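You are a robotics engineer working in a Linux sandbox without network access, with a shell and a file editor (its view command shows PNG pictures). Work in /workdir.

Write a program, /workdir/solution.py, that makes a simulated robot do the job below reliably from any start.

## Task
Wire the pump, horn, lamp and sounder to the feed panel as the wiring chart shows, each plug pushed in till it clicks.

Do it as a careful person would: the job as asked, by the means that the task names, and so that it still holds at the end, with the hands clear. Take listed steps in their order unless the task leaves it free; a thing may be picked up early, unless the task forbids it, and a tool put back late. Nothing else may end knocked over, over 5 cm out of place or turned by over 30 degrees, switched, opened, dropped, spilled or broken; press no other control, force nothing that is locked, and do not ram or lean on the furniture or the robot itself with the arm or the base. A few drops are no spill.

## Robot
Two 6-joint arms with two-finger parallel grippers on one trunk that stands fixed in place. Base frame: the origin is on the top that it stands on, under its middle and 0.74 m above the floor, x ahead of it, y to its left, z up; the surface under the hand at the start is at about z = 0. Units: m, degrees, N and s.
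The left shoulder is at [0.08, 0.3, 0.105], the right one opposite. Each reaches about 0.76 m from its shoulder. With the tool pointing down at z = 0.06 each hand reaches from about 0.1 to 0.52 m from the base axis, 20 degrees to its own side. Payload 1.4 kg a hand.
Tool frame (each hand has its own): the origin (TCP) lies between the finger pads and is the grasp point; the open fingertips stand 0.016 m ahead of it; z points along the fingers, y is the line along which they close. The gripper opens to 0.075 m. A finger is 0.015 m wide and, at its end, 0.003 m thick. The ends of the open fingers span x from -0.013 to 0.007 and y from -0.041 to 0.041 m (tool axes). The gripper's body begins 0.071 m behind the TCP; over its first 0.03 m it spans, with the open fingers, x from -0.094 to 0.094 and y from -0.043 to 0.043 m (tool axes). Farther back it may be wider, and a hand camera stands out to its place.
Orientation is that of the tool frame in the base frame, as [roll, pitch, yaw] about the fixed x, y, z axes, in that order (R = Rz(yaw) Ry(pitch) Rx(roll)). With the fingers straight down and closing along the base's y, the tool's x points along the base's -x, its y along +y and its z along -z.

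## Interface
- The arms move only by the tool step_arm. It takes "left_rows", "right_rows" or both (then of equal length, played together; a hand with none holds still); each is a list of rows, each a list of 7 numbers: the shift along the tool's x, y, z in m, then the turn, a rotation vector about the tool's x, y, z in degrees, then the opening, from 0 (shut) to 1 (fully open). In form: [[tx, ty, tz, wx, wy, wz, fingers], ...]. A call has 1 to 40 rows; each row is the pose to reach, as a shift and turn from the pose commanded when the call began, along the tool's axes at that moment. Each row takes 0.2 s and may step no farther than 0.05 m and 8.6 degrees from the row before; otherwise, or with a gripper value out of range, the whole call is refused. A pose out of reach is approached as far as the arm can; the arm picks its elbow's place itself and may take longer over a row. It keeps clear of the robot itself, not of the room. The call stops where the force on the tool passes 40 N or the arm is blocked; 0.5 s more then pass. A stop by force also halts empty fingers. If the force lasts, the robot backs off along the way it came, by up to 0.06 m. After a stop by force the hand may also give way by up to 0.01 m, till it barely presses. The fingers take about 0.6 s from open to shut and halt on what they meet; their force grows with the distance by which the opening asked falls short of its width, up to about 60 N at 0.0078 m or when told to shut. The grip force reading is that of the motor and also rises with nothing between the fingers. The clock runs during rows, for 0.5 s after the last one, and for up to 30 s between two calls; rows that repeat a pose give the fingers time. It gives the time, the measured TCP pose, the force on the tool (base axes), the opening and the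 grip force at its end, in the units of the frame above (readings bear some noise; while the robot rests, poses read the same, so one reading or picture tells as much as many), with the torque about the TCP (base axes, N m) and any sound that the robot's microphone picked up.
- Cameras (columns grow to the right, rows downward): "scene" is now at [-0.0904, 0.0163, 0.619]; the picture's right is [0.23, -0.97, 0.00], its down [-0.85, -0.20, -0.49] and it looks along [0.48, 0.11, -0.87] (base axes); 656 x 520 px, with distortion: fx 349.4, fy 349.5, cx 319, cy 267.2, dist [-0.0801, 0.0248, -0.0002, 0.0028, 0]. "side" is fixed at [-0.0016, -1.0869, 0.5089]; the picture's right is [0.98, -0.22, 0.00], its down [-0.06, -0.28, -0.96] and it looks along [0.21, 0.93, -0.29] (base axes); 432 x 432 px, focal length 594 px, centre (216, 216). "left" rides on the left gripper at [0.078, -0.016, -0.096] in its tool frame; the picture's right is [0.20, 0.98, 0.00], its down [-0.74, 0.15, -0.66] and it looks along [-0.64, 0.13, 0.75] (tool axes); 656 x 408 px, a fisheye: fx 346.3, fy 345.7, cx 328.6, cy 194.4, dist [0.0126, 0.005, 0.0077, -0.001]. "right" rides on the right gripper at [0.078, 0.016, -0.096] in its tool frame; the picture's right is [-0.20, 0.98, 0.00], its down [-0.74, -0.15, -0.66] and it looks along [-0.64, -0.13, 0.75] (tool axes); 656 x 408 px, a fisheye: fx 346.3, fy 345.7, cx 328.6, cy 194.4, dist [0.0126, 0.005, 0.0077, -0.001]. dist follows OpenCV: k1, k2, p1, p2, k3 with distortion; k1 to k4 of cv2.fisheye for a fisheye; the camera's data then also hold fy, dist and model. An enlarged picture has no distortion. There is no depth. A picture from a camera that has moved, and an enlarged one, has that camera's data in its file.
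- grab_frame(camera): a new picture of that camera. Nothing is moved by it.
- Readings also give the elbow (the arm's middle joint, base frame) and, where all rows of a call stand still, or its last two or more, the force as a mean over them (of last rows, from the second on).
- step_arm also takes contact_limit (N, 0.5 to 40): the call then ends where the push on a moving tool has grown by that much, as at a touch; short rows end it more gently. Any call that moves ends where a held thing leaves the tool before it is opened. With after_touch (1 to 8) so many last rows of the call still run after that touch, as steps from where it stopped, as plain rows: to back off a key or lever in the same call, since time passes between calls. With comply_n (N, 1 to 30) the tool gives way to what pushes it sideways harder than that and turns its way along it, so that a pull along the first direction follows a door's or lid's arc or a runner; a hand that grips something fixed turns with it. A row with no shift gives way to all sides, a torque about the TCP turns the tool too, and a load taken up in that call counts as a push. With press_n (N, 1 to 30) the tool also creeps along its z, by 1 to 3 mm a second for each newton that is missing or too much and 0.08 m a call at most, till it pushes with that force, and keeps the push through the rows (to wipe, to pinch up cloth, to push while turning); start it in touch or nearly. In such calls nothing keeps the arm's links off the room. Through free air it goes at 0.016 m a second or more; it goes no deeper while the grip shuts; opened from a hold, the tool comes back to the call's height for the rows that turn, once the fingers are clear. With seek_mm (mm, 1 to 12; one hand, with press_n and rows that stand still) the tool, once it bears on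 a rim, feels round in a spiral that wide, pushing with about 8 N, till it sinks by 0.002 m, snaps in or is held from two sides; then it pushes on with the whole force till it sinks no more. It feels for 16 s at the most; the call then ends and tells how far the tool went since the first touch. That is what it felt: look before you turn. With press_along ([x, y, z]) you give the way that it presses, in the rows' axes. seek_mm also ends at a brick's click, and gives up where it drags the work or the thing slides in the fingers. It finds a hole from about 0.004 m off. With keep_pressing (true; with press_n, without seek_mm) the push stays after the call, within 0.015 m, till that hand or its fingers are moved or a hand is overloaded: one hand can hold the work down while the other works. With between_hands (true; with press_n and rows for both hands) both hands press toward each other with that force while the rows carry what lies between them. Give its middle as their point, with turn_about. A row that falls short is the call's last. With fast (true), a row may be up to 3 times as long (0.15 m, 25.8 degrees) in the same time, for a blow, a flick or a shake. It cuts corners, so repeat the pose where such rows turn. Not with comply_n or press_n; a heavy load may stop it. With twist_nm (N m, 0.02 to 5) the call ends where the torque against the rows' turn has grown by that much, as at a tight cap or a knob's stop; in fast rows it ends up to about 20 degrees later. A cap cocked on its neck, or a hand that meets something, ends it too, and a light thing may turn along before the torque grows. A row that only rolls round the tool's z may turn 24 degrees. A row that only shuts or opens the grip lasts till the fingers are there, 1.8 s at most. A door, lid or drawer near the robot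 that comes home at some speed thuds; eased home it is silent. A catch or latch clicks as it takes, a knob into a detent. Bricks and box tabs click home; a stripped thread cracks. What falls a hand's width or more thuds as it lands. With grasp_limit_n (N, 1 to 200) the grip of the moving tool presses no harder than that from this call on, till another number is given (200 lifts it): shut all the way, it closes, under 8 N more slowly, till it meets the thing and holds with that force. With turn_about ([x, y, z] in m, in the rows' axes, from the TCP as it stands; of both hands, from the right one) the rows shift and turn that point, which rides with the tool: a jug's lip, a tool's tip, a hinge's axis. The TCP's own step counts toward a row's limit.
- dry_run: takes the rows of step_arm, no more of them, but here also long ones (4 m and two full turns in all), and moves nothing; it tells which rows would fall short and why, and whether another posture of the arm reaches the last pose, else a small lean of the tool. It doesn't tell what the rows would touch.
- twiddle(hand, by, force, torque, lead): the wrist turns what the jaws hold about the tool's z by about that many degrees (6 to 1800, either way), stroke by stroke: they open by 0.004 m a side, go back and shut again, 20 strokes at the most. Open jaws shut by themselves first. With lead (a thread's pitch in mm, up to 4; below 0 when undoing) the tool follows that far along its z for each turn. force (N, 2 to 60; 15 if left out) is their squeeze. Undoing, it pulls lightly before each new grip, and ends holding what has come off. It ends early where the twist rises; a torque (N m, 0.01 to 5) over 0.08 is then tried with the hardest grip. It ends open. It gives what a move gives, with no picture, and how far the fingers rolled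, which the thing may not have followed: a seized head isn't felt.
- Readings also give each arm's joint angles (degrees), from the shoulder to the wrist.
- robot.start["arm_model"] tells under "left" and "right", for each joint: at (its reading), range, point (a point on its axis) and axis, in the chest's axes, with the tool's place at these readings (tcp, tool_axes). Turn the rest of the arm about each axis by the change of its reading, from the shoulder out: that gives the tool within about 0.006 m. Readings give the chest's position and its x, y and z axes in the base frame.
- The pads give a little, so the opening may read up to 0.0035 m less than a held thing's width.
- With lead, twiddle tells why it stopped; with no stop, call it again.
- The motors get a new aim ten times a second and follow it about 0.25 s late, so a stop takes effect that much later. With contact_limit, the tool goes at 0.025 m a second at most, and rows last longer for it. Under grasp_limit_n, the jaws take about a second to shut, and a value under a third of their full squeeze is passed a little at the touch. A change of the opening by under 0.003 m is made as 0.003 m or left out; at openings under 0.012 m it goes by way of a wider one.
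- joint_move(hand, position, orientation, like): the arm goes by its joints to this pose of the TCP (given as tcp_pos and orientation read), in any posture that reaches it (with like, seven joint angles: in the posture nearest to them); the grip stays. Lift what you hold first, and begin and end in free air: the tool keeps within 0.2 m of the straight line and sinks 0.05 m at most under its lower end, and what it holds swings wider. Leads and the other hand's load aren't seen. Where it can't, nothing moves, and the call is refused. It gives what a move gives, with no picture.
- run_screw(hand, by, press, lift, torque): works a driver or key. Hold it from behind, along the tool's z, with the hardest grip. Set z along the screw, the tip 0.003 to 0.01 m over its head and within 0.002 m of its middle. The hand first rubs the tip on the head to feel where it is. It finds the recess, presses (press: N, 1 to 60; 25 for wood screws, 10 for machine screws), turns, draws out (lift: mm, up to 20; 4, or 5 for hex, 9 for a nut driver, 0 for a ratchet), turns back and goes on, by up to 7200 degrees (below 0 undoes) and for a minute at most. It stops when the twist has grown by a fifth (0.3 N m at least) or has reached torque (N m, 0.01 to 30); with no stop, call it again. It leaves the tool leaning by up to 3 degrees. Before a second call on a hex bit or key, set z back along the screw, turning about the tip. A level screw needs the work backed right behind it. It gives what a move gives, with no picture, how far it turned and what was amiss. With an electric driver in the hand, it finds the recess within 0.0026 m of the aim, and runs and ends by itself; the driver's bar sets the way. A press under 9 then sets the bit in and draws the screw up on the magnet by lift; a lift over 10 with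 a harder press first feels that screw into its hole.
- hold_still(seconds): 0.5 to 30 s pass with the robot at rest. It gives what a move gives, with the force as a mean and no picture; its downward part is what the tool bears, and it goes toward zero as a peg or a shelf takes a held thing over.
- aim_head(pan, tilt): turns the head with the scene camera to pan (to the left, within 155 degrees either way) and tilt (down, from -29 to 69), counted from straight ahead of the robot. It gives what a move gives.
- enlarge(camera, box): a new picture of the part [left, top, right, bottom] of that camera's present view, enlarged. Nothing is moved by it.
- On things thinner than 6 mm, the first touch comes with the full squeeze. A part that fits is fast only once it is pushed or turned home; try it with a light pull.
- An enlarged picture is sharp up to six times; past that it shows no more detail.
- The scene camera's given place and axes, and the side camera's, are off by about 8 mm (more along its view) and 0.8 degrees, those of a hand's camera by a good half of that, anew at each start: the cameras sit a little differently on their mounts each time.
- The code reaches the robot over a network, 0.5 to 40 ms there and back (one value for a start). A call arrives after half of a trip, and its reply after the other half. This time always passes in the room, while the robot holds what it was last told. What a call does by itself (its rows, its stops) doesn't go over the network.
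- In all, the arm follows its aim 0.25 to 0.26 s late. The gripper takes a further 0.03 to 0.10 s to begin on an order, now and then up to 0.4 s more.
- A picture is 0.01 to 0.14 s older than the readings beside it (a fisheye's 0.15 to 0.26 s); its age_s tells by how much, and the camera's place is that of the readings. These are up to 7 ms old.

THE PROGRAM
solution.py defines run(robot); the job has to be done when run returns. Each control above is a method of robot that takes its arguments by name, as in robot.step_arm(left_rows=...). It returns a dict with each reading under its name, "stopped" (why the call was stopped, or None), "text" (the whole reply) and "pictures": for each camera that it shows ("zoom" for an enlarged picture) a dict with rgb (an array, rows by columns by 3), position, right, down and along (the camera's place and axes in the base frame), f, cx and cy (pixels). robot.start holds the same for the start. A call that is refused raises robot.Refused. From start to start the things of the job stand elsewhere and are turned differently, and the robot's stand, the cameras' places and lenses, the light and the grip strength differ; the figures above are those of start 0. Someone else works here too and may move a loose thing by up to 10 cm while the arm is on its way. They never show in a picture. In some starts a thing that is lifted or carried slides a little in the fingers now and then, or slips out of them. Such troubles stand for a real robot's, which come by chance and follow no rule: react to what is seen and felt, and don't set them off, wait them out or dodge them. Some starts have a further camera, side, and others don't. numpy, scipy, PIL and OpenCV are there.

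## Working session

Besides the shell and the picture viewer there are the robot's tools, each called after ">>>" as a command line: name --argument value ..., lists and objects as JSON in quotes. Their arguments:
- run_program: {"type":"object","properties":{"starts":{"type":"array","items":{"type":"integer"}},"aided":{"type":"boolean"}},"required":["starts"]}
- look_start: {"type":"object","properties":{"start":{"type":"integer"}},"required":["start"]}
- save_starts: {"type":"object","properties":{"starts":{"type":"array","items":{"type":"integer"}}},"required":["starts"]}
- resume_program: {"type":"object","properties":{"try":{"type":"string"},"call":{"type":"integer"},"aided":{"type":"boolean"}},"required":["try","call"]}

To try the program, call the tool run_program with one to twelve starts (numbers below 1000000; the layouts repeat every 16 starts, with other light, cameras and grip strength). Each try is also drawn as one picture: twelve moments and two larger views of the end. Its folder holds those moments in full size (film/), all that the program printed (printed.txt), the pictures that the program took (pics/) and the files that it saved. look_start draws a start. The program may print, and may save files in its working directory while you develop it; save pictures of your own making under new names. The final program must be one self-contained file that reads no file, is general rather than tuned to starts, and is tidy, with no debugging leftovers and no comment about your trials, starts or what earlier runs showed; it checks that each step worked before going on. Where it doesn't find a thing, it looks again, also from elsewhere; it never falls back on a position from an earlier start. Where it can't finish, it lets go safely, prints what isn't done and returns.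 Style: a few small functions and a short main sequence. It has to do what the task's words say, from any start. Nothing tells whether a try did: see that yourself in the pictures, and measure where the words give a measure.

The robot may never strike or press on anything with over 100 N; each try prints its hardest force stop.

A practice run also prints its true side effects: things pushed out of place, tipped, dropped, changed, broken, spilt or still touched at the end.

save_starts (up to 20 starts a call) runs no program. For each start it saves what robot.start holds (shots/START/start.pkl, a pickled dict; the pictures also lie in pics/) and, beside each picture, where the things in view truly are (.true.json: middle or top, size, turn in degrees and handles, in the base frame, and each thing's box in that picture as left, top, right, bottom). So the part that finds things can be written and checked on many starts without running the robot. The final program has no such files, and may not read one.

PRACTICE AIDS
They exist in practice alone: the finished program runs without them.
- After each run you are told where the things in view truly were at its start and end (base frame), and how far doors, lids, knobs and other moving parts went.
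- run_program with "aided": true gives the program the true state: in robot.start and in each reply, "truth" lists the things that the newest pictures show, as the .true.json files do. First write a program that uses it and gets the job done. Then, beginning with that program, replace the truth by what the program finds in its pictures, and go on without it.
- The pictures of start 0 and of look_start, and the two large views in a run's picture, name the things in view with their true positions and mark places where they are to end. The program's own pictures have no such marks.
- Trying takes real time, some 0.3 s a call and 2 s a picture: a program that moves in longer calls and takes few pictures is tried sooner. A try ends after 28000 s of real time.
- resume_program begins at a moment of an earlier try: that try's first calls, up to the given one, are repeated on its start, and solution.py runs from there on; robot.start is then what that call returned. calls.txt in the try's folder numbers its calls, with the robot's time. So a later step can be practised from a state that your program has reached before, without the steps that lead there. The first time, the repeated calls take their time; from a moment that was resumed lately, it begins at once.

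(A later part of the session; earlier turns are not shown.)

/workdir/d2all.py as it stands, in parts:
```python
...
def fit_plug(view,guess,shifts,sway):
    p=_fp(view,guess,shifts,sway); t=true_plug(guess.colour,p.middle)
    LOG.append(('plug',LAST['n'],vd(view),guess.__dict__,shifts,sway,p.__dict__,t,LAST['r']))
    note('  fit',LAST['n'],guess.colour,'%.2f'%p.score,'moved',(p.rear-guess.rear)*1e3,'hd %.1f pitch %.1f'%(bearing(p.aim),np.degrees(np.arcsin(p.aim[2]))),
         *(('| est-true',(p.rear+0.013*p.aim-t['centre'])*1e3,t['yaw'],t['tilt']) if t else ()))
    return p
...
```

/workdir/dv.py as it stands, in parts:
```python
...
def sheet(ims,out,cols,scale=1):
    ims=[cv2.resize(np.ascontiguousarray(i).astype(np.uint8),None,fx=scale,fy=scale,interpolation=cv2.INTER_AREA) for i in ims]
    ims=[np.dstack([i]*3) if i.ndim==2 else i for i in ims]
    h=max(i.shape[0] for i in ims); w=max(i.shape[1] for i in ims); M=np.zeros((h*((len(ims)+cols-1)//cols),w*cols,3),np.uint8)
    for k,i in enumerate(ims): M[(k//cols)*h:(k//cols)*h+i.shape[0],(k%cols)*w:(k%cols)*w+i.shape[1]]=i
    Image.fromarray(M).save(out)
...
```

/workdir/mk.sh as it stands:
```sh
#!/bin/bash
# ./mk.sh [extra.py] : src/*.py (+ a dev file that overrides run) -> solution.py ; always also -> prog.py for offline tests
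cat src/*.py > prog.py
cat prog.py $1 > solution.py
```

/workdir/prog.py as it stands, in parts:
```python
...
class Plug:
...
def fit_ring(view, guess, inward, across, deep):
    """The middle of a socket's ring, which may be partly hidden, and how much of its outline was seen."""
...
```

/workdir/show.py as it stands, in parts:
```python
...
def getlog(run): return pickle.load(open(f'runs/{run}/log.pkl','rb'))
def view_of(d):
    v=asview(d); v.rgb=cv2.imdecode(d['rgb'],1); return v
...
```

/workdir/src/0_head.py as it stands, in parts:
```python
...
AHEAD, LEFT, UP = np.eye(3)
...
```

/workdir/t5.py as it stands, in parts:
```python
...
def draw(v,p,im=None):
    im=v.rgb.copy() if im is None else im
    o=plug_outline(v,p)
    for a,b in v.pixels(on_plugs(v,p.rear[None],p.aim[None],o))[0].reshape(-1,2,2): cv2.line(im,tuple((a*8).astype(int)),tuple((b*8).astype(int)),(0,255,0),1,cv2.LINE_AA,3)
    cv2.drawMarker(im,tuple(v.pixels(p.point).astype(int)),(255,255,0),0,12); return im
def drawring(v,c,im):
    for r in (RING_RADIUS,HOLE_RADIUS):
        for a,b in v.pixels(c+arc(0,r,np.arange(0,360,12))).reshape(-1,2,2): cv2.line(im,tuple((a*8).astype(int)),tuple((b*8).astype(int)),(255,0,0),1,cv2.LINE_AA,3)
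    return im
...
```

```bash
cd /workdir && cat src/7_act.py; cat devlog.py d2.py; cat t6.py; cat show.py
```

```text
# ---------------------------------------------------------------- handling a plug

def sight_plug(arm, expected, window):
    """Find a plug on the bench with the hand's camera, within `window` of where it is expected."""
    view = arm.look(expected.middle, window + 0.03)
    sight = unit(expected.middle - view.eye)
    found = [plug for plug in find_plugs(view, colour_masks(view), expected.colour, expected.middle[2])
             if length(np.cross(plug.middle - expected.middle, sight)) < window and plug.aim @ expected.aim > 0.7]
    if not found:
        raise Trouble(f"the {expected.colour} plug is not where it was seen")
    return measure_plug(view, found[0], 0.012)


def measure_plug(view, guess, deep):
    sight, across = unit(guess.middle - view.eye), unit(np.cross(UP, guess.aim))
    shifts = np.array([deep * sight, 0.003 * across, 0.003 * np.cross(sight, across)])
    plug = fit_plug(view, guess, shifts, np.array([0.1 * across, 0.06 * UP]))
    if plug.score < 0.35:
        raise Trouble(f"the {guess.colour} plug cannot be made out")
    return plug


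def pick_up(grasp, plug):
    """Come down on a plug in steps, looking at it anew each time, and grip it. Gives its pose in the hand."""
    arm = grasp.arm
    plug = replace(plug, rear=plug.rear + arm.offset)
    arm.opening = OPEN_GAP / FULL_GAP
    arm.swing(READY)
    arm.go(*grasp.above(plug, HOVER))
    plug = sight_plug(arm, plug, 0.035)
    arm.go(*grasp.above(plug, 0.04))
    plug = measure_plug(arm.look(plug.middle, 0.035), plug, 0.006)
    for height in (0.018, 0):
        goal = grasp.pose(plug)[0] + height * unit(grasp.above(plug, 1)[0] - plug.rear)
        arm.settle(goal, 0.001)
        plug = measure_plug(arm.look(plug.middle, 0.03), plug, 0.004)
    arm.settle(grasp.pose(plug)[0], 0.002)
    held = in_hand(arm, plug)
    arm.set_gap(0)
    if not holding(arm):
        raise Trouble(f"the fingers did not close on the {plug.colour} plug alone")
    return replace(held, rear=held.rear * (1, 0, 1), aim=unit(held.aim * (1, 0, 1)))


def holding(arm):
    return abs(arm.gap - GRIPPED_GAP) < 0.002


def in_hand(arm, plug):
    return replace(plug, rear=(plug.rear - arm.tip) @ arm.axes, aim=plug.aim @ arm.axes)


def in_room(arm, held):
    return replace(held, rear=arm.tip + arm.axes @ held.rear, aim=arm.axes @ held.aim)


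def measure_held(arm, view, held):
    """The plug's pose in the hand, in which it may have slid."""
    guess = in_room(arm, held)
    across = arm.axes[:, 1]
    upward = np.cross(guess.aim, across)
    shifts = np.array([0.004 * guess.aim, 0.0007 * across, 0.002 * upward])
    plug = fit_plug(view, guess, shifts, np.array([0.015 * across, 0.05 * upward]))
    if plug.score < 0.35 or not holding(arm):
        raise Trouble(f"the {held.colour} plug has slipped")
    return in_hand(arm, plug)


def pose_before(held, ring, roll, back, up=0.0):
    """The hand's pose that points the held plug at a socket, its pin this far before it and above it."""
    axes = tool_axes(0, TILT, roll)
    axes = Rotation.align_vectors([AHEAD], [axes @ held.aim])[0].as_matrix() @ axes
    return ring - back * AHEAD + up * UP - axes @ held.point, axes


def line_up(arm, held, ring, roll):
    """Bring the pin to just before the hole, by looking at the plug and the socket's ring together."""
    arm.go(*pose_before(held, ring, roll, 0.035, 0.04), pace=0.02)
    view = arm.look((ring + arm.tip) / 2, 0.04)
    held = measure_held(arm, view, held)
    ring, seen = fit_ring(view, ring, AHEAD, 0.008, 0.008)
    if seen < 0.25:
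        raise Trouble("the socket's ring is not in view")
    arm.go(*pose_before(held, ring, roll, 0.03), pace=0.015)
    for back, across in ((0.022, 0.003), (0.012, 0.0015)):
        arm.settle(ring - back * AHEAD - arm.axes @ held.point)
        view = arm.look(in_room(arm, held).middle, 0.028)
        held = measure_held(arm, view, held)
        ring, seen = fit_ring(view, ring, AHEAD, across, 0.003)
        if seen < 0.1:
            raise Trouble("the socket's ring is not in view")
    arm.settle(ring - 0.006 * AHEAD - arm.axes @ held.point)
    return held, ring


def push_home(arm, held, ring):
    """Put the pin in the hole and push straight and ever harder; tells whether it clicked."""
    for depth in (-0.003, 0, 0.002, 0.004):
        goal = ring + depth * AHEAD - arm.axes @ held.point
        arm.shift((goal - arm.tip) * (1, 0.7, 0.7) if depth <= 0 else 0.002 * AHEAD)
        if depth == 0:
            line = goal, arm.axes
    arm.heard = ""
    aim = arm.joints
    for force in np.arange(3, 22.6, 1.5):
        advance = (arm.tip - line[0]) @ AHEAD + 0.0007
        straight = arm.solve(line[0] + advance * AHEAD, line[1])
        leaning = straight + arm.forward(straight)[2][:3].T @ (force * AHEAD) / STIFFNESS
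        arm.play([arm.forward((aim + leaning) / 2)] + [arm.forward(leaning)] * 2, arm.forward(aim))
        aim = leaning
        if "snap" in arm.heard or "click" in arm.heard:
            break
    arm.play([arm.forward(aim + share * (arm.joints - aim)) for share in np.linspace(0, 1, 8)], arm.forward(aim))
    return "snap" in arm.heard or "click" in arm.heard


def plug_in(grasp, plug, socket):
    """Take a plug from the bench and seat it in its socket."""
    arm = grasp.arm
    held = pick_up(grasp, plug)
    arm.shift(0.05 * UP - 0.015 * AHEAD, 0.015)
    ring, roll = socket.place + arm.offset, socket_roll(arm, socket)
    for _ in range(3):
        held, ring = line_up(arm, held, ring, roll)
        if push_home(arm, held, ring):
            socket.seated = True
            arm.set_gap(OPEN_GAP)
            arm.shift(0.06 * UP - 0.025 * AHEAD)
            return
        arm.shift(-0.025 * AHEAD, 0.008)
    raise Trouble(f"the {plug.colour} plug did not click into {socket.name}")



# ================= dev logging (not part of the final program)
import pickle, traceback
np.set_printoptions(precision=1,suppress=True,linewidth=200)
LOG=[]; LAST={}; OUT=open('dev.txt','w')
def note(*a): print(*a,file=OUT,flush=True)
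def vd(v):
    d=dict(v.__dict__); d['rgb']=cv2.imencode('.png',d['rgb'])[1]; return d
def true_plug(col,near):
    T=[t for t in LAST.get('truth') or [] if t['name']==col+' plug']
    return min(T,key=lambda t:length(np.array(t['centre'])-near)) if T else None
class Spy:
    def __init__(s,r): s.r=r; s.start=r.start; s.Refused=r.Refused; s.n=0
    def __getattr__(s,k):
        def f(**kw):
            r=getattr(s.r,k)(**kw); s.n+=1; LAST['n']=s.n; LAST['truth']=r.get('truth',LAST.get('truth')); LAST['r']={a:b for a,b in r.items() if a!='pictures'}
            h=[l for l in r['text'].splitlines() if 'heard' in l]
            if h or r.get('stopped'): note('   #',s.n,h,r.get('stopped'))
            if k=='step_arm': LOG.append(('step',s.n,kw,{a:b for a,b in r.items() if a not in('pictures','text')}))
            return r
        return f
_fp,_fr=fit_plug,fit_ring
def fit_plug(view,guess,shifts,sway):
    p=_fp(view,guess,shifts,sway); t=true_plug(guess.colour,p.middle)
    LOG.append(('plug',LAST['n'],vd(view),guess.__dict__,shifts,sway,p.__dict__,t,LAST['r']))
    note('  fit',LAST['n'],guess.colour,'%.2f'%p.score,'moved',(p.rear-guess.rear)*1e3,'hd %.1f pitch %.1f'%(bearing(p.aim),np.degrees(np.arcsin(p.aim[2]))),
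         *(('| est-true',(p.rear+0.014*p.aim-t['centre'])*1e3,t['yaw'],t['tilt']) if t else ()))
    return p
def fit_ring(view,guess,inward,across,deep):
    c,v=_fr(view,guess,inward,across,deep); LOG.append(('ring',LAST['n'],vd(view),guess,across,deep,c,v))
    note('  ring',LAST['n'],'%.2f'%v,'moved',(c-guess)*1e3,'at',c*1e3); return c,v
def save(): pickle.dump(LOG,open('log.pkl','wb'))
def run(robot):
    robot=Spy(robot)
    try:
        head=Head(robot); arms=[Arm(robot,n) for n in ('left','right')]
        for a in arms:
            a.shift(np.array([-0.04,0,0.01])); calibrate_camera(a); a.swing(READY); a.swing(PARKED)
        sockets=read_job(head); note([(s.name,s.colour,s.place*1e3) for s in sockets])
        for a in arms:
            a.swing(READY); calibrate_reach(a,sockets); a.swing(READY); a.swing(PARKED); note(a.name,a.eye_error*1e3,a.offset*1e3)
        for k in range(10):
            b=Bench(head,sockets); opts=[]
            for s in sockets:
                E=b.empty_sockets(s.colour); P=[p for p in b.plugs if p.colour==s.colour]
                if s.seated or not P or (s.feed and len(E)==2): continue
                p=min(P,key=lambda p:length(p.middle-s.place)); c,g=cheapest(plugging_grasps(arms,s),p,b); opts.append((c,g,p,s))
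            note('options',[(o[3].colour,o[3].feed,round(float(o[0]),1)) for o in opts])
            if not opts: break
            c,g,p,s=min(opts,key=lambda o:o[0])
            if c==np.inf: break
            note('DO',LAST['n'],s.name,s.colour,g.arm.name,g.swivel,g.roll,p.middle*1e3,'%.0f'%bearing(p.aim))
            try: plug_in(g,p,s); print('ok',s.name)
            except Trouble as e:
                print(e); note('TROUBLE',e); g.arm.set_gap(OPEN_GAP); g.arm.shift(0.06*UP-0.02*AHEAD)
            g.arm.swing(READY); g.arm.swing(PARKED)
    except Exception: traceback.print_exc()
    save()
from show import *
import sys
def tdir(r,t):
    lead=[l for l in r['truth'] if l['name']==t['name'].replace('plug','lead')]
    if not lead: return np.zeros(3)+np.nan
    c=min(np.array(lead[0]['corners']),key=lambda c:length(c-t['centre'])); return unit(t['centre']-c)
def refit(run):
  for e in getlog(run):
    if e[0]=='plug':
        v=view_of(e[2]); p=fit_plug(v,Plug(**e[3]),e[4],e[5]); t=e[7]; r=e[8]
        name='left' if length(v.eye-r['left_tcp_pos'])<0.2 else 'right'
        A=Rotation.from_euler('xyz',r[name+'_orientation'],degrees=True).as_matrix(); tip=r[name+'_tcp_pos']+A@TIP; F=A@turn(LEFT,145).T
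        print(e[1],p.colour[0],'%.2f'%p.score,'gap %.1f'%(r[name+'_finger_gap']*1e3),'hand',((p.rear-tip)@F*1e3).round(1),np.degrees(p.aim@F)[1:].round(1),'est-true',((p.rear+0.014*p.aim-t['centre'])*1e3).round(1),'hd %.0f/%.0f'%(bearing(p.aim),bearing(tdir(r,t))),'pitch %.1f/%d'%(np.degrees(p.aim[2]),90-t['tilt']),end='')
        last=p,t,e[1]
        print()
    if e[0]=='ring':
        v=view_of(e[2]); c,s=fit_ring(v,e[3],AHEAD,e[4],e[5]); print('    ring %.2f'%s,(c*1e3).round(1))
def push(run,a,b):
    for e in getlog(run):
        if e[0]=='step' and a<=e[1]<=b:
            r=e[3]; n='left' if 'left_rows' in e[2] else 'right'; A=Rotation.from_euler('xyz',r[n+'_orientation'],degrees=True).as_matrix(); tip=r[n+'_tcp_pos']+A@TIP; F=A@turn(LEFT,145).T
            t=min([t for t in r['truth'] if t['name'].endswith('plug')],key=lambda t:length(tip-t['centre']))
            print(e[1],(tip*1e3).round(1),'yaw %.1f pitch %.1f'%(bearing(F[:,0]),np.degrees(F[2,0])),'F',r[n+'_contact_force'],'T',r[n+'_wrist_torque'],'true',(np.array(t['centre'])*1e3).astype(int),t['tilt'],'%.0f'%bearing(tdir(r,t)))
if __name__=='__main__':
    if len(sys.argv)>2: push(sys.argv[1],int(sys.argv[2]),int(sys.argv[3]))
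    else: refit(sys.argv[1])
import sys
from t5 import *
def getlog(run): return pickle.load(open(f'runs/{run}/log.pkl','rb'))
def view_of(d):
    v=asview(d); v.rgb=cv2.imdecode(d['rgb'],1); return v
def show(run,a,b,cols=4,scale=0.5):
    ims={}
    for e in getlog(run):
        if e[0] not in('plug','ring') or not a<=e[1]<=b: continue
        v=view_of(e[2]); im=ims.setdefault(e[1],v.rgb.copy())
        if e[0]=='plug': draw(v,Plug(**e[6]),im)
        else: drawring(v,e[6],im)
        cv2.putText(im,str(e[1]),(5,30),0,1,(255,0,0),2)
    sheet(list(ims.values()),'pics/a.png',cols,scale)
if __name__=='__main__': show(sys.argv[1],int(sys.argv[2]),int(sys.argv[3]),*([int(sys.argv[4]),float(sys.argv[5])] if len(sys.argv)>4 else []))
```

```bash
cd /workdir; cat dv.py t5.py; ls runs | tail -20
```

```text
import pickle, numpy as np, cv2, glob, json, time
from PIL import Image
import prog
from prog import *
np.set_printoptions(precision=4,suppress=True,linewidth=170)
def asview(d):
    v=View.__new__(View); v.__dict__.update(d); return v
def sheet(ims,out,cols,scale=1):
    ims=[cv2.resize(np.ascontiguousarray(i).astype(np.uint8),None,fx=scale,fy=scale,interpolation=cv2.INTER_AREA) for i in ims]
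    ims=[np.dstack([i]*3) if i.ndim==2 else i for i in ims]
    h=max(i.shape[0] for i in ims); w=max(i.shape[1] for i in ims); M=np.zeros((h*((len(ims)+cols-1)//cols),w*cols,3),np.uint8)
    for k,i in enumerate(ims): M[(k//cols)*h:(k//cols)*h+i.shape[0],(k%cols)*w:(k%cols)*w+i.shape[1]]=i
    Image.fromarray(M).save(out)
def d14(s):
    fx,c,T,log=pickle.load(open(f'runs/014_start{s}/log.pkl','rb')); return fx,c,T,[(a,b,r,asview(v)) for a,b,r,v in log]
S14=[0,7,9,11,12,13,14,15]
def zview(path):
    d=json.load(open(path.replace('.png','.json'))); d['rgb']=np.array(Image.open(path).convert('RGB')); return View(d)
def truth0(s):
    return json.load(open(f'shots/{s%16}/pics/000_scene.true.json'))['things']
from dv import *
def draw(v,p,im=None):
    im=v.rgb.copy() if im is None else im
    o=plug_outline(v,p)
    for a,b in v.pixels(on_plugs(v,p.rear[None],p.aim[None],o))[0].reshape(-1,2,2): cv2.line(im,tuple((a*8).astype(int)),tuple((b*8).astype(int)),(0,255,0),1,cv2.LINE_AA,3)
    cv2.drawMarker(im,tuple(v.pixels(p.point).astype(int)),(255,255,0),0,12); return im
def drawring(v,c,im):
    for r in (RING_RADIUS,HOLE_RADIUS):
        for a,b in v.pixels(c+arc(0,r,np.arange(0,360,12))).reshape(-1,2,2): cv2.line(im,tuple((a*8).astype(int)),tuple((b*8).astype(int)),(255,0,0),1,cv2.LINE_AA,3)
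    return im
if __name__=='__main__':
    ims=[]
    for n in (14,22,24,26,29,31):
        v=zview(f'runs/007_start0/pics/0{n}_zoom.png')
        E=np.array([[0.20,0.98,0.00],[-0.74,0.15,-0.66],[-0.64,0.13,0.75]]).T; A=v.axes@Rotation.from_matrix(E).as_matrix().T
        tip=v.eye+A@(TIP-[0.078,-0.016,-0.096]); F=A@turn(LEFT,180-35).T
        g=Plug('purple',tip+F@[-0.0035,0,0.0065],F[:,0]); t=time.time()
        p=fit_plug(v,g,F.T*np.array([[0.006],[0.003],[0.003]]),F.T[1:]*0.06)
        im=draw(v,p); s=''
        if n>14:
            c,val=fit_ring(v,p.point+0.02*AHEAD,AHEAD,0.006,0.015); drawring(v,c,im); s=f'{(c-p.point)*1e3} {val:.2f} {c}'
        print(n,(p.rear-tip)@F*1e3,np.degrees(p.aim@F)[1:],'%.2f %.1fs'%(p.score,time.time()-t),s); ims.append(im[200:,100:550])
    sheet(ims,'pics/a.png',3,1)
012_start0
013_start1
013_start10
013_start2
013_start3
013_start4
013_start5
013_start6
013_start8
014_start0
014_start11
014_start12
014_start13
014_start14
014_start15
014_start7
014_start9
015_start15
015_start3
016_start0
```

```bash
cd /workdir && python - <<'E'
import re
s=open('t6.py').read()
s=s.replace("""  for e in getlog(run):
    if e[0]=='plug':
        v=view_of(e[2]); p=fit_plug(v,Plug(**e[3]),e[4],e[5]); t=e[7]; r=e[8]
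""","""  for e in getlog(run):
    if e[0]=='step': r=e[3]
    if e[0]=='plug':
        v=view_of(e[2]); p=fit_plug(v,Plug(**e[3]),e[4],e[5]); t=e[7]
""")
open('t6.py','w').write(s)
E
./mk.sh d2all.py; python t6.py 015_start3; echo; python t6.py 015_start15
```

```text
31 b 0.87 gap 26.0 hand [ 42.5  -1.8 -88. ] [6.4 1.3] est-true [-4.   2.  -3.2] hd 87/90 pitch 0.7/0
33 b 0.92 gap 26.0 hand [ 12.   -5.5 -29.7] [9.5 1.1] est-true [-1.8  3.7 -3.5] hd 87/90 pitch 1.6/0
37 b 0.91 gap 26.0 hand [ 2.1  0.1 -9.7] [10.1  1.1] est-true [-3.1  2.8 -3.2] hd 87/90 pitch 1.6/0
43 b 0.88 gap 25.4 hand [-6.2 -3.5  3.2] [12.5  1.2] est-true [-4.   4.1 -7.5] hd 88/90 pitch 1.4/0
54 b 0.86 gap 26.0 hand [ 50.6  -3.9 -89.3] [8.8 2.6] est-true [-3.8  3.7 -4.8] hd 88/90 pitch 1.7/0
56 b 0.89 gap 26.0 hand [ 15.5  -4.1 -36.6] [ 9.7 -0.1] est-true [-3.1 -1.7 -1.3] hd 88/90 pitch -0.0/0
61 b 0.92 gap 26.0 hand [  9.4   1.  -13.1] [9.6 1.1] est-true [-3.2  2.1 -2.7] hd 88/90 pitch 1.2/0
67 b 0.90 gap 25.4 hand [-5.8 -3.4  4. ] [13.1 -0.1] est-true [-2.9  1.9 -4.5] hd 90/92 pitch 1.0/0
81 b 0.87 gap 26.0 hand [ 49.8  -3.6 -87.7] [11.1  1.8] est-true [-3.3  2.5 -3.8] hd 90/92 pitch 0.9/0
83 b 0.89 gap 26.0 hand [ 14.6  -4.2 -36.4] [11.2 -0.8] est-true [-2.4 -2.9 -0.5] hd 91/92 pitch -0.3/0
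85 b 0.93 gap 26.0 hand [  8.6  -1.  -14.5] [10.3  0.6] est-true [-0.6  1.4 -3.4] hd 90/92 pitch 0.9/0
91 b 0.86 gap 25.5 hand [-1.3 -1.3  3.9] [12.1 -0.7] est-true [-2.7  2.2 -4.3] hd 90/92 pitch 0.5/0
100 b 0.74 gap 12.8 hand [-1.2  0.9  6. ] [1.1 7.2] est-true [ 4.6  1.6 -2. ] hd 2/5 pitch 1.9/-1
    ring 0.38 [432.7 279.5  30.9]
107 b 0.61 gap 12.8 hand [1.8 2.1 4.4] [1.3 8.2] est-true [ 6.9  3.2 -4.4] hd 1/2 pitch 0.5/1
    ring 0.33 [435.6 280.2  29.5]
113 b 0.65 gap 12.8 hand [3.6 1.9 4.5] [1.9 8.5] est-true [ 8.5  2.4 -3.9] hd 1/2 pitch 1.2/1
    ring 0.30 [435.1 280.   30.3]
138 b 0.85 gap 25.9 hand [ 48.9  14.4 -81.2] [-5.7  3. ] est-true [  6.2 -15.7   2.2] hd -73/-69 pitch 2.0/0
140 b 0.80 gap 25.9 hand [  6.3  -0.4 -30.4] [0.6 4. ] est-true [  8.3 -16.7  -0.1] hd -73/-69 pitch 3.9/0
144 b 0.79 gap 25.9 hand [ 0.4 -3.7 -7.1] [1.1 3.3] est-true [  5.4 -18.4   0.7] hd -73/-69 pitch 3.4/0
150 b 0.90 gap 25.6 hand [-4.3 -3.4  2.2] [0.7 2.8] est-true [  0.6 -15.2  -1.5] hd -73/-69 pitch 1.5/0
165 b 0.85 gap 25.7 hand [ 49.4  12.2 -83.9] [-9.1  2.5] est-true [  6.6 -15.6   2. ] hd -76/-75 pitch 1.9/0
167 b 0.84 gap 25.7 hand [  3.7  -1.2 -28.2] [1.  2.9] est-true [  7.6 -15.1   1.4] hd -76/-75 pitch 2.8/0
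173 b 0.82 gap 25.7 hand [ 0.5 -3.7 -5.9] [1.5 3.1] est-true [  5.  -17.9   1.7] hd -76/-75 pitch 3.2/0
179 b 0.92 gap 25.5 hand [-4.5 -2.3  2.2] [1.1 2.4] est-true [  1.5 -14.8  -0.7] hd -76/-75 pitch 1.4/0
193 b 0.85 gap 26.4 hand [ 49.4  13.6 -84.3] [-9.1  2.7] est-true [  5.7 -14.7   1.3] hd -76/-72 pitch 1.7/0
195 b 0.82 gap 26.4 hand [  5.1  -0.7 -27.6] [1.  3.3] est-true [  6.8 -16.7   0.4] hd -76/-72 pitch 3.4/0
201 b 0.87 gap 26.4 hand [-2.7 -3.9 -4.6] [1.2 1.9] est-true [  3.4 -15.4   3.7] hd -76/-72 pitch 2.2/0
207 b 0.91 gap 26.2 hand [-6.1 -1.8  2.3] [1.4 1.5] est-true [  0.7 -14.3   0.1] hd -76/-72 pitch 1.2/0
219 b 0.84 gap 25.6 hand [ 49.5   8.4 -82.4] [-4.3  3. ] est-true [  5.7 -14.6   1. ] hd -79/-77 pitch 1.7/0
221 b 0.89 gap 25.6 hand [ 10.7  -1.8 -29.5] [-0.   1.7] est-true [  4.6 -14.5   2.8] hd -78/-77 pitch 2.0/0
225 b 0.88 gap 25.6 hand [-0.1 -0.3 -9.2] [0.6 1.7] est-true [  4.7 -15.5   2. ] hd -78/-77 pitch 2.2/0
231 b 0.91 gap 25.2 hand [-5.2 -1.7  2. ] [-0.4  3.1] est-true [  1.1 -13.6  -2.6] hd -78/-77 pitch 0.9/0
245 b 0.84 gap 25.6 hand [ 50.2  13.7 -83.4] [-4.4  2.8] est-true [  5.7 -14.8   1.3] hd -79/-75 pitch 1.8/0
247 b 0.89 gap 25.6 hand [ 10.8  -1.1 -32.2] [-0.1  1.8] est-true [  4.8 -13.1   2.4] hd -79/-75 pitch 1.7/0
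251 b 0.88 gap 25.6 hand [-0.2 -2.7 -7.2] [0.5 2.1] est-true [  3.7 -15.1   2.7] hd -79/-75 pitch 2.3/0
257 b 0.90 gap 25.1 hand [-4.9  0.2  1.4] [-0.1  2.6] est-true [  2.3 -14.6  -1.4] hd -79/-75 pitch 1.6/0
263 b 0.72 gap 12.6 hand [-8.2  0.5  3.3] [0.6 3.4] est-true [ 0.9 -4.1  3.2] hd -0/5 pitch -1.3/2
    ring 0.21 [426.  -60.9  38.3]
272 b 0.81 gap 25.6 hand [ 49.8  11.7 -85.2] [-0.7  3. ] est-true [ 10.6 -11.7   0.9] hd -54/-52 pitch 1.8/0
274 b 0.89 gap 25.6 hand [ 11.6  -5.9 -31.8] [-0.5  1.3] est-true [ 7.3 -9.   2.5] hd -54/-52 pitch 0.9/0
280 b 0.84 gap 25.6 hand [-1.7 -2.4 -6.6] [-0.2  1.1] est-true [  6.6 -10.2   3.8] hd -54/-52 pitch 1.1/0
286 b 0.85 gap 25.4 hand [-3.6 -1.2  1.2] [0.6 2.8] est-true [  6.3 -10.3  -0. ] hd -53/-52 pitch 1.2/0
301 o 0.93 gap 26.0 hand [ 39.4 -11.2 -85.9] [3.6 2. ] est-true [ 0.1 10.7  1.8] hd 116/117 pitch 1.2/0
303 o 0.95 gap 26.0 hand [  4.7   4.9 -26.1] [-0.7  1.8] est-true [-2.8 11.9  1.4] hd 116/117 pitch 1.8/0
309 o 0.91 gap 26.0 hand [-4.8  0.4 -4. ] [-1.7  1.1] est-true [-2.7 11.1  2.9] hd 116/117 pitch 1.4/0
315 o 0.87 gap 25.7 hand [-6.7  1.1  4. ] [-1.2  0.5] est-true [-4.1 11.3  0.6] hd 116/117 pitch 1.5/0
323 o 0.77 gap 12.6 hand [-1.  -0.6  4.7] [-0.3 -0.4] est-true [4.4 6.7 5.8] hd 0/0 pitch -0.2/4
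    ring 0.68 [430.9 168.1  40.7]
329 o 0.79 gap 12.6 hand [-1.7 -0.7  5.1] [ 0.1 -1.2] est-true [5.2 5.9 6.6] hd -1/0 pitch -1.0/4
    ring 0.55 [433.4 166.2  41.8]
335 o 0.84 gap 12.6 hand [-4.5 -0.4  6.2] [-0.4 -1.7] est-true [1.9 6.1 6.4] hd -2/0 pitch -1.0/3
    ring 0.07 [438.8 167.9  40.1]

31 o 0.92 gap 26.0 hand [ 37.3  -5.  -96.2] [15.2 -0.3] est-true [ 0.4 -3.2 -3.6] hd 87/88 pitch -0.9/0
33 o 0.93 gap 26.0 hand [  5.6   0.8 -21.8] [ 8.7 -0.3] est-true [-1.5  1.1 -3. ] hd 88/88 pitch -0.1/0
38 o 0.91 gap 26.0 hand [-3.  -0.9 -5.9] [ 8.7 -0. ] est-true [-2.1  1.2 -2.1] hd 88/88 pitch 0.2/0
44 o 0.88 gap 25.3 hand [-6.5 -3.2  4.5] [ 9.6 -1.4] est-true [-2.6  1.3 -5. ] hd 88/88 pitch -0.1/0
53 o 0.76 gap 13.3 hand [-5.2  0.7  3.6] [ 0.1 -2.5] est-true [ 0.6 -7.8  5. ] hd 2/0 pitch 0.7/1
    ring 0.90 [379.1 149.7  39.8]
60 o 0.68 gap 13.3 hand [-0.   1.6  1.6] [ 1.2 -2.2] est-true [ 6.2 -6.6  5.5] hd -1/0 pitch 5.8/-3
    ring 0.29 [384.7 153.7  41.2]
63 o 0.71 gap 13.3 hand [-0.2  1.4  1.8] [ 1.8 -1.7] est-true [ 6.8 -5.   4.9] hd 0/-2 pitch 6.2/-3
    ring 0.28 [383.6 154.4  41.2]
```

```bash
cd /workdir && cat > t7.py <<'E'
from show import *
import sys
run=sys.argv[1]; want=[int(a) for a in sys.argv[2].split(',')]
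ims={}
for e in getlog(run):
    if e[0]=='plug' and e[1] in want:
        v=view_of(e[2]); p=fit_plug(v,Plug(**e[3]),e[4],e[5]); im=ims.setdefault(e[1],v.rgb.copy()); draw(v,p,im)
    if e[0]=='ring' and e[1] in want:
        v=view_of(e[2]); c,s=fit_ring(v,e[3],AHEAD,e[4],e[5]); drawring(v,c,ims[e[1]])
sheet(list(ims.values()),'pics/a.png',int(sys.argv[3]),float(sys.argv[4]))
E
python t7.py 015_start3 100,107,113,323,329,335 3 0.85; cp pics/a.png pics/b.png;  python t7.py 015_start15 53,60,63 3 0.85
```

```text
(no output)
```

View /workdir/pics/b.png

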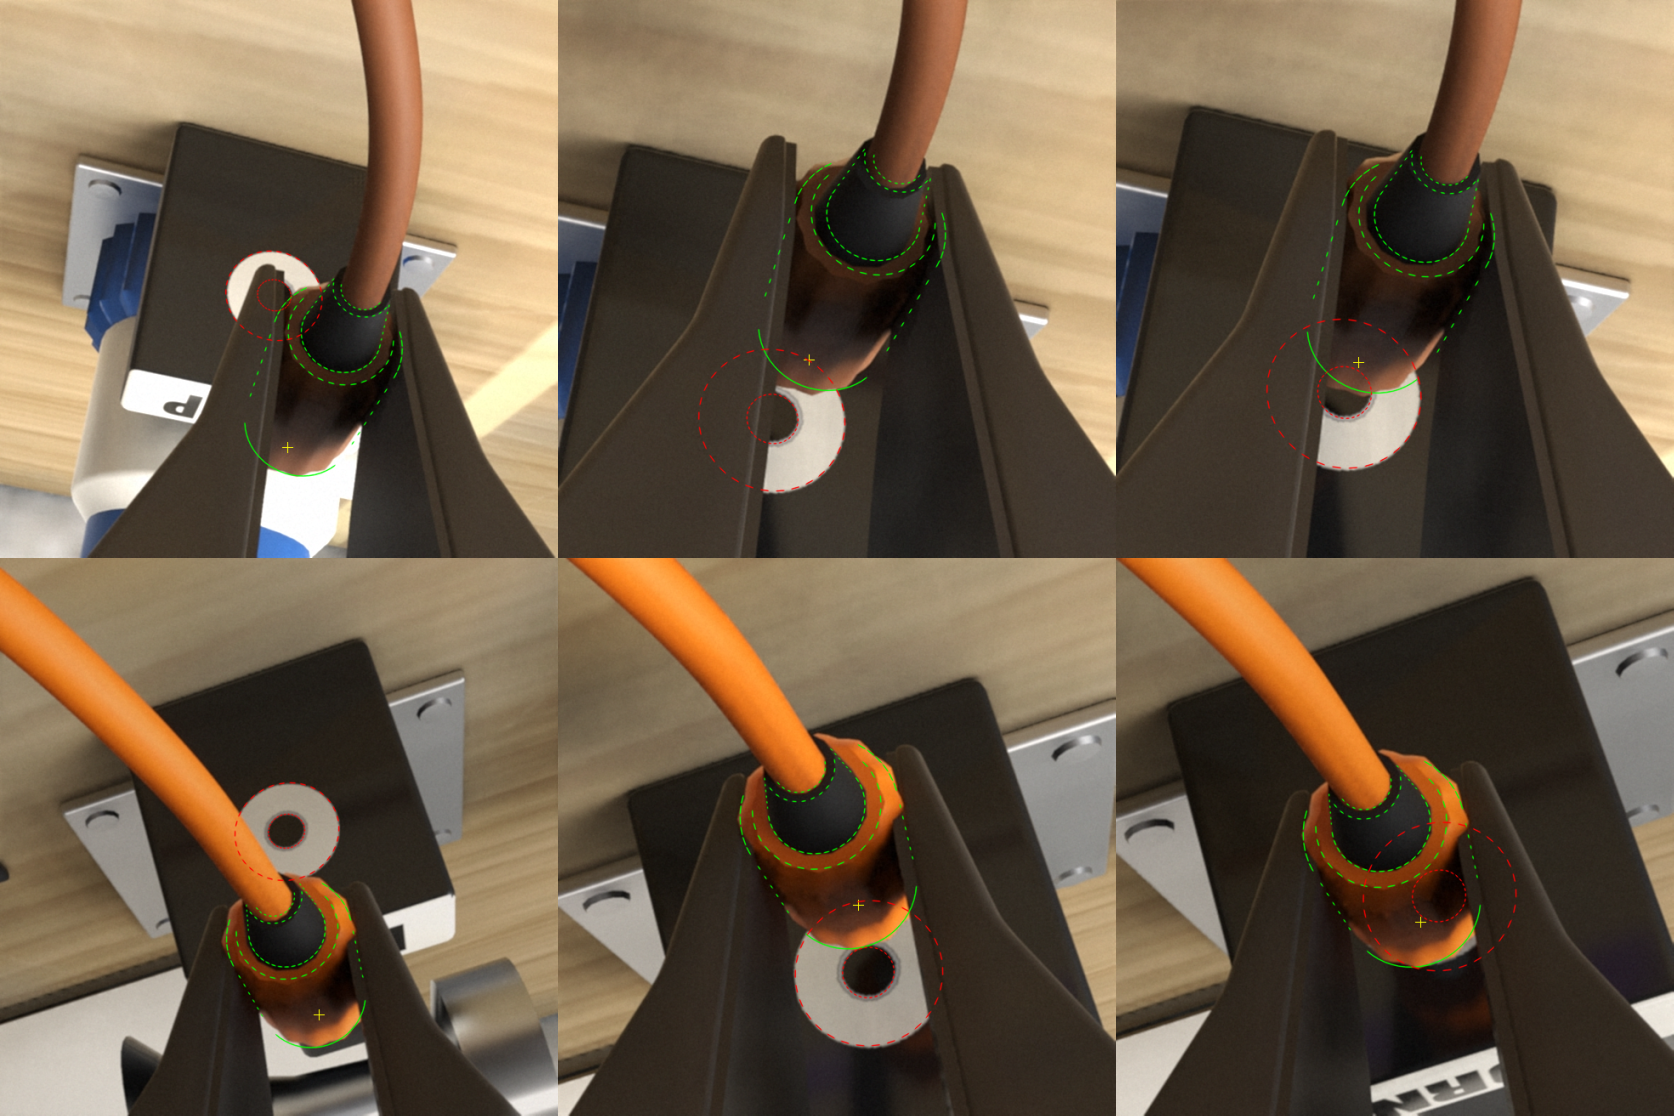

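View /workdir/pics/a.png

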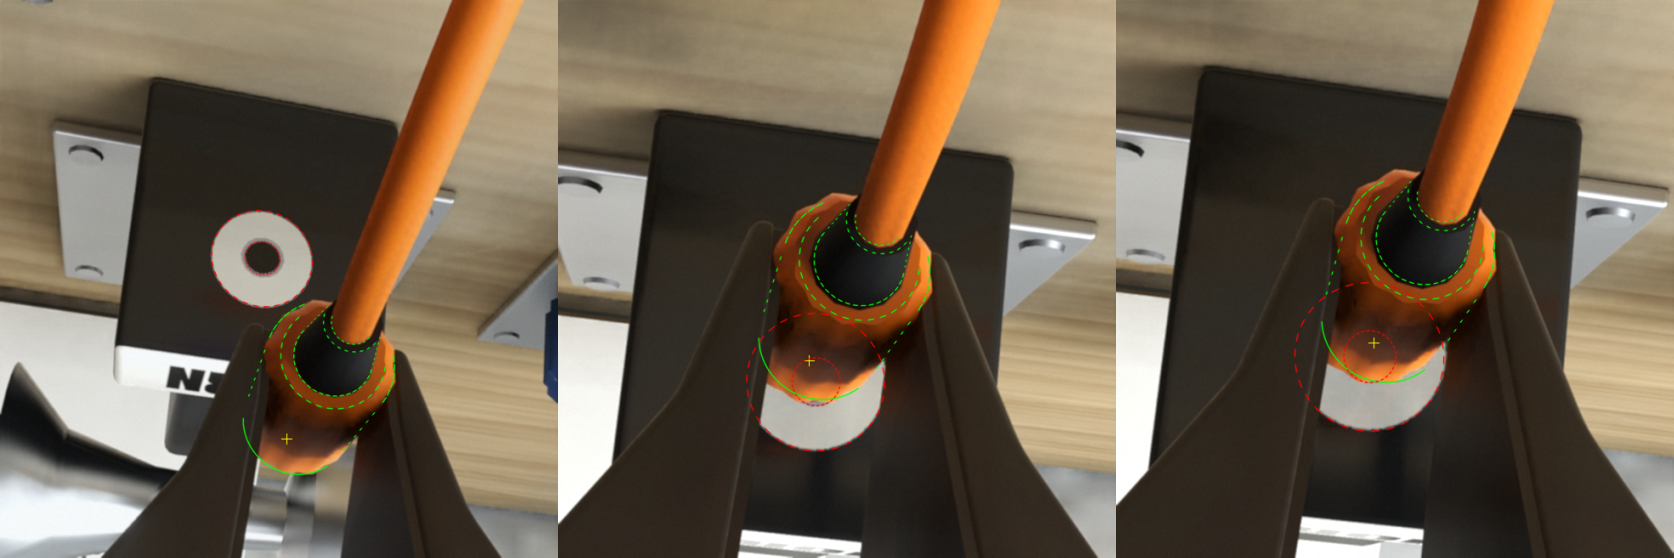

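```bash
cd /workdir && python t7.py 015_start3 37,43,144,150,257,315 3 0.8; python t6.py 015_start3 144 152;python t6.py 015_start3 309 317; python t5.py >/dev/null; python t7.py 015_start3 37,43,144,150,257,315 3 0.8
```

```text
145 [ 356.6 -136.1    5.8] yaw -73.9 pitch -0.1 F [1.7, 1.0, 12.4] T [0.2, 0.0, 0.02] true [ 355 -132    7] 90 -69
146 [ 356.2 -136.1    5.1] yaw -73.9 pitch -0.2 F [-5.4, 10.2, 15.0] T [0.07, -0.17, 0.06] true [ 355 -132    7] 90 -69
147 [ 356.  -136.7    3.8] yaw -73.7 pitch -0.7 F [-5.8, 15.3, 19.1] T [0.13, -0.18, 0.06] true [ 355 -132    7] 90 -69
148 [ 356.  -136.6    3.3] yaw -73.5 pitch -0.9 F [-7.0, 14.8, 21.1] T [0.23, -0.25, 0.06] true [ 355 -132    7] 90 -69
149 [ 355.8 -136.9    2.9] yaw -73.3 pitch -1.3 F [-6.3, 15.4, 24.8] T [0.24, -0.23, 0.11] true [ 355 -132    7] 90 -69
151 [ 355.3 -136.5   -0.4] yaw -73.2 pitch -1.8 F [-3.5, 11.4, 27.7] T [0.39, -0.14, 0.13] true [ 355 -132    7] 90 -69
152 [ 354.8 -136.6   -2.4] yaw -72.9 pitch -2.3 F [-6.2, 17.3, 28.3] T [0.27, -0.26, 0.1] true [ 355 -132    7] 90 -69
310 [251.5  94.    5.8] yaw 117.3 pitch 0.4 F [0.1, -0.8, 2.4] T [-0.03, 0.06, 0.09] true [251  89   7] 90 117
311 [251.   94.4   4.3] yaw 117.3 pitch 0.5 F [1.4, -1.8, 8.0] T [-0.03, -0.02, 0.04] true [251  89   7] 90 117
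312 [251.   94.4   3.8] yaw 117.1 pitch 0.5 F [1.2, -4.1, 12.5] T [-0.1, -0.1, -0.02] true [251  89   7] 90 117
313 [251.   94.3   3.5] yaw 117.1 pitch 0.9 F [1.3, -3.4, 14.3] T [-0.09, -0.14, -0.03] true [251  89   7] 90 117
314 [250.9  94.3   3.3] yaw 117.0 pitch 1.0 F [1.4, -3.1, 16.8] T [-0.07, -0.21, -0.04] true [251  89   7] 90 117
316 [251.2  94.1   2.6] yaw 117.0 pitch 1.4 F [1.0, -5.4, 20.6] T [-0.1, -0.22, -0.07] true [251  89   7] 90 117
317 [251.2  93.9   2.1] yaw 117.0 pitch 1.9 F [0.9, -6.9, 22.6] T [-0.05, -0.22, -0.08] true [251  89   7] 90 117
```

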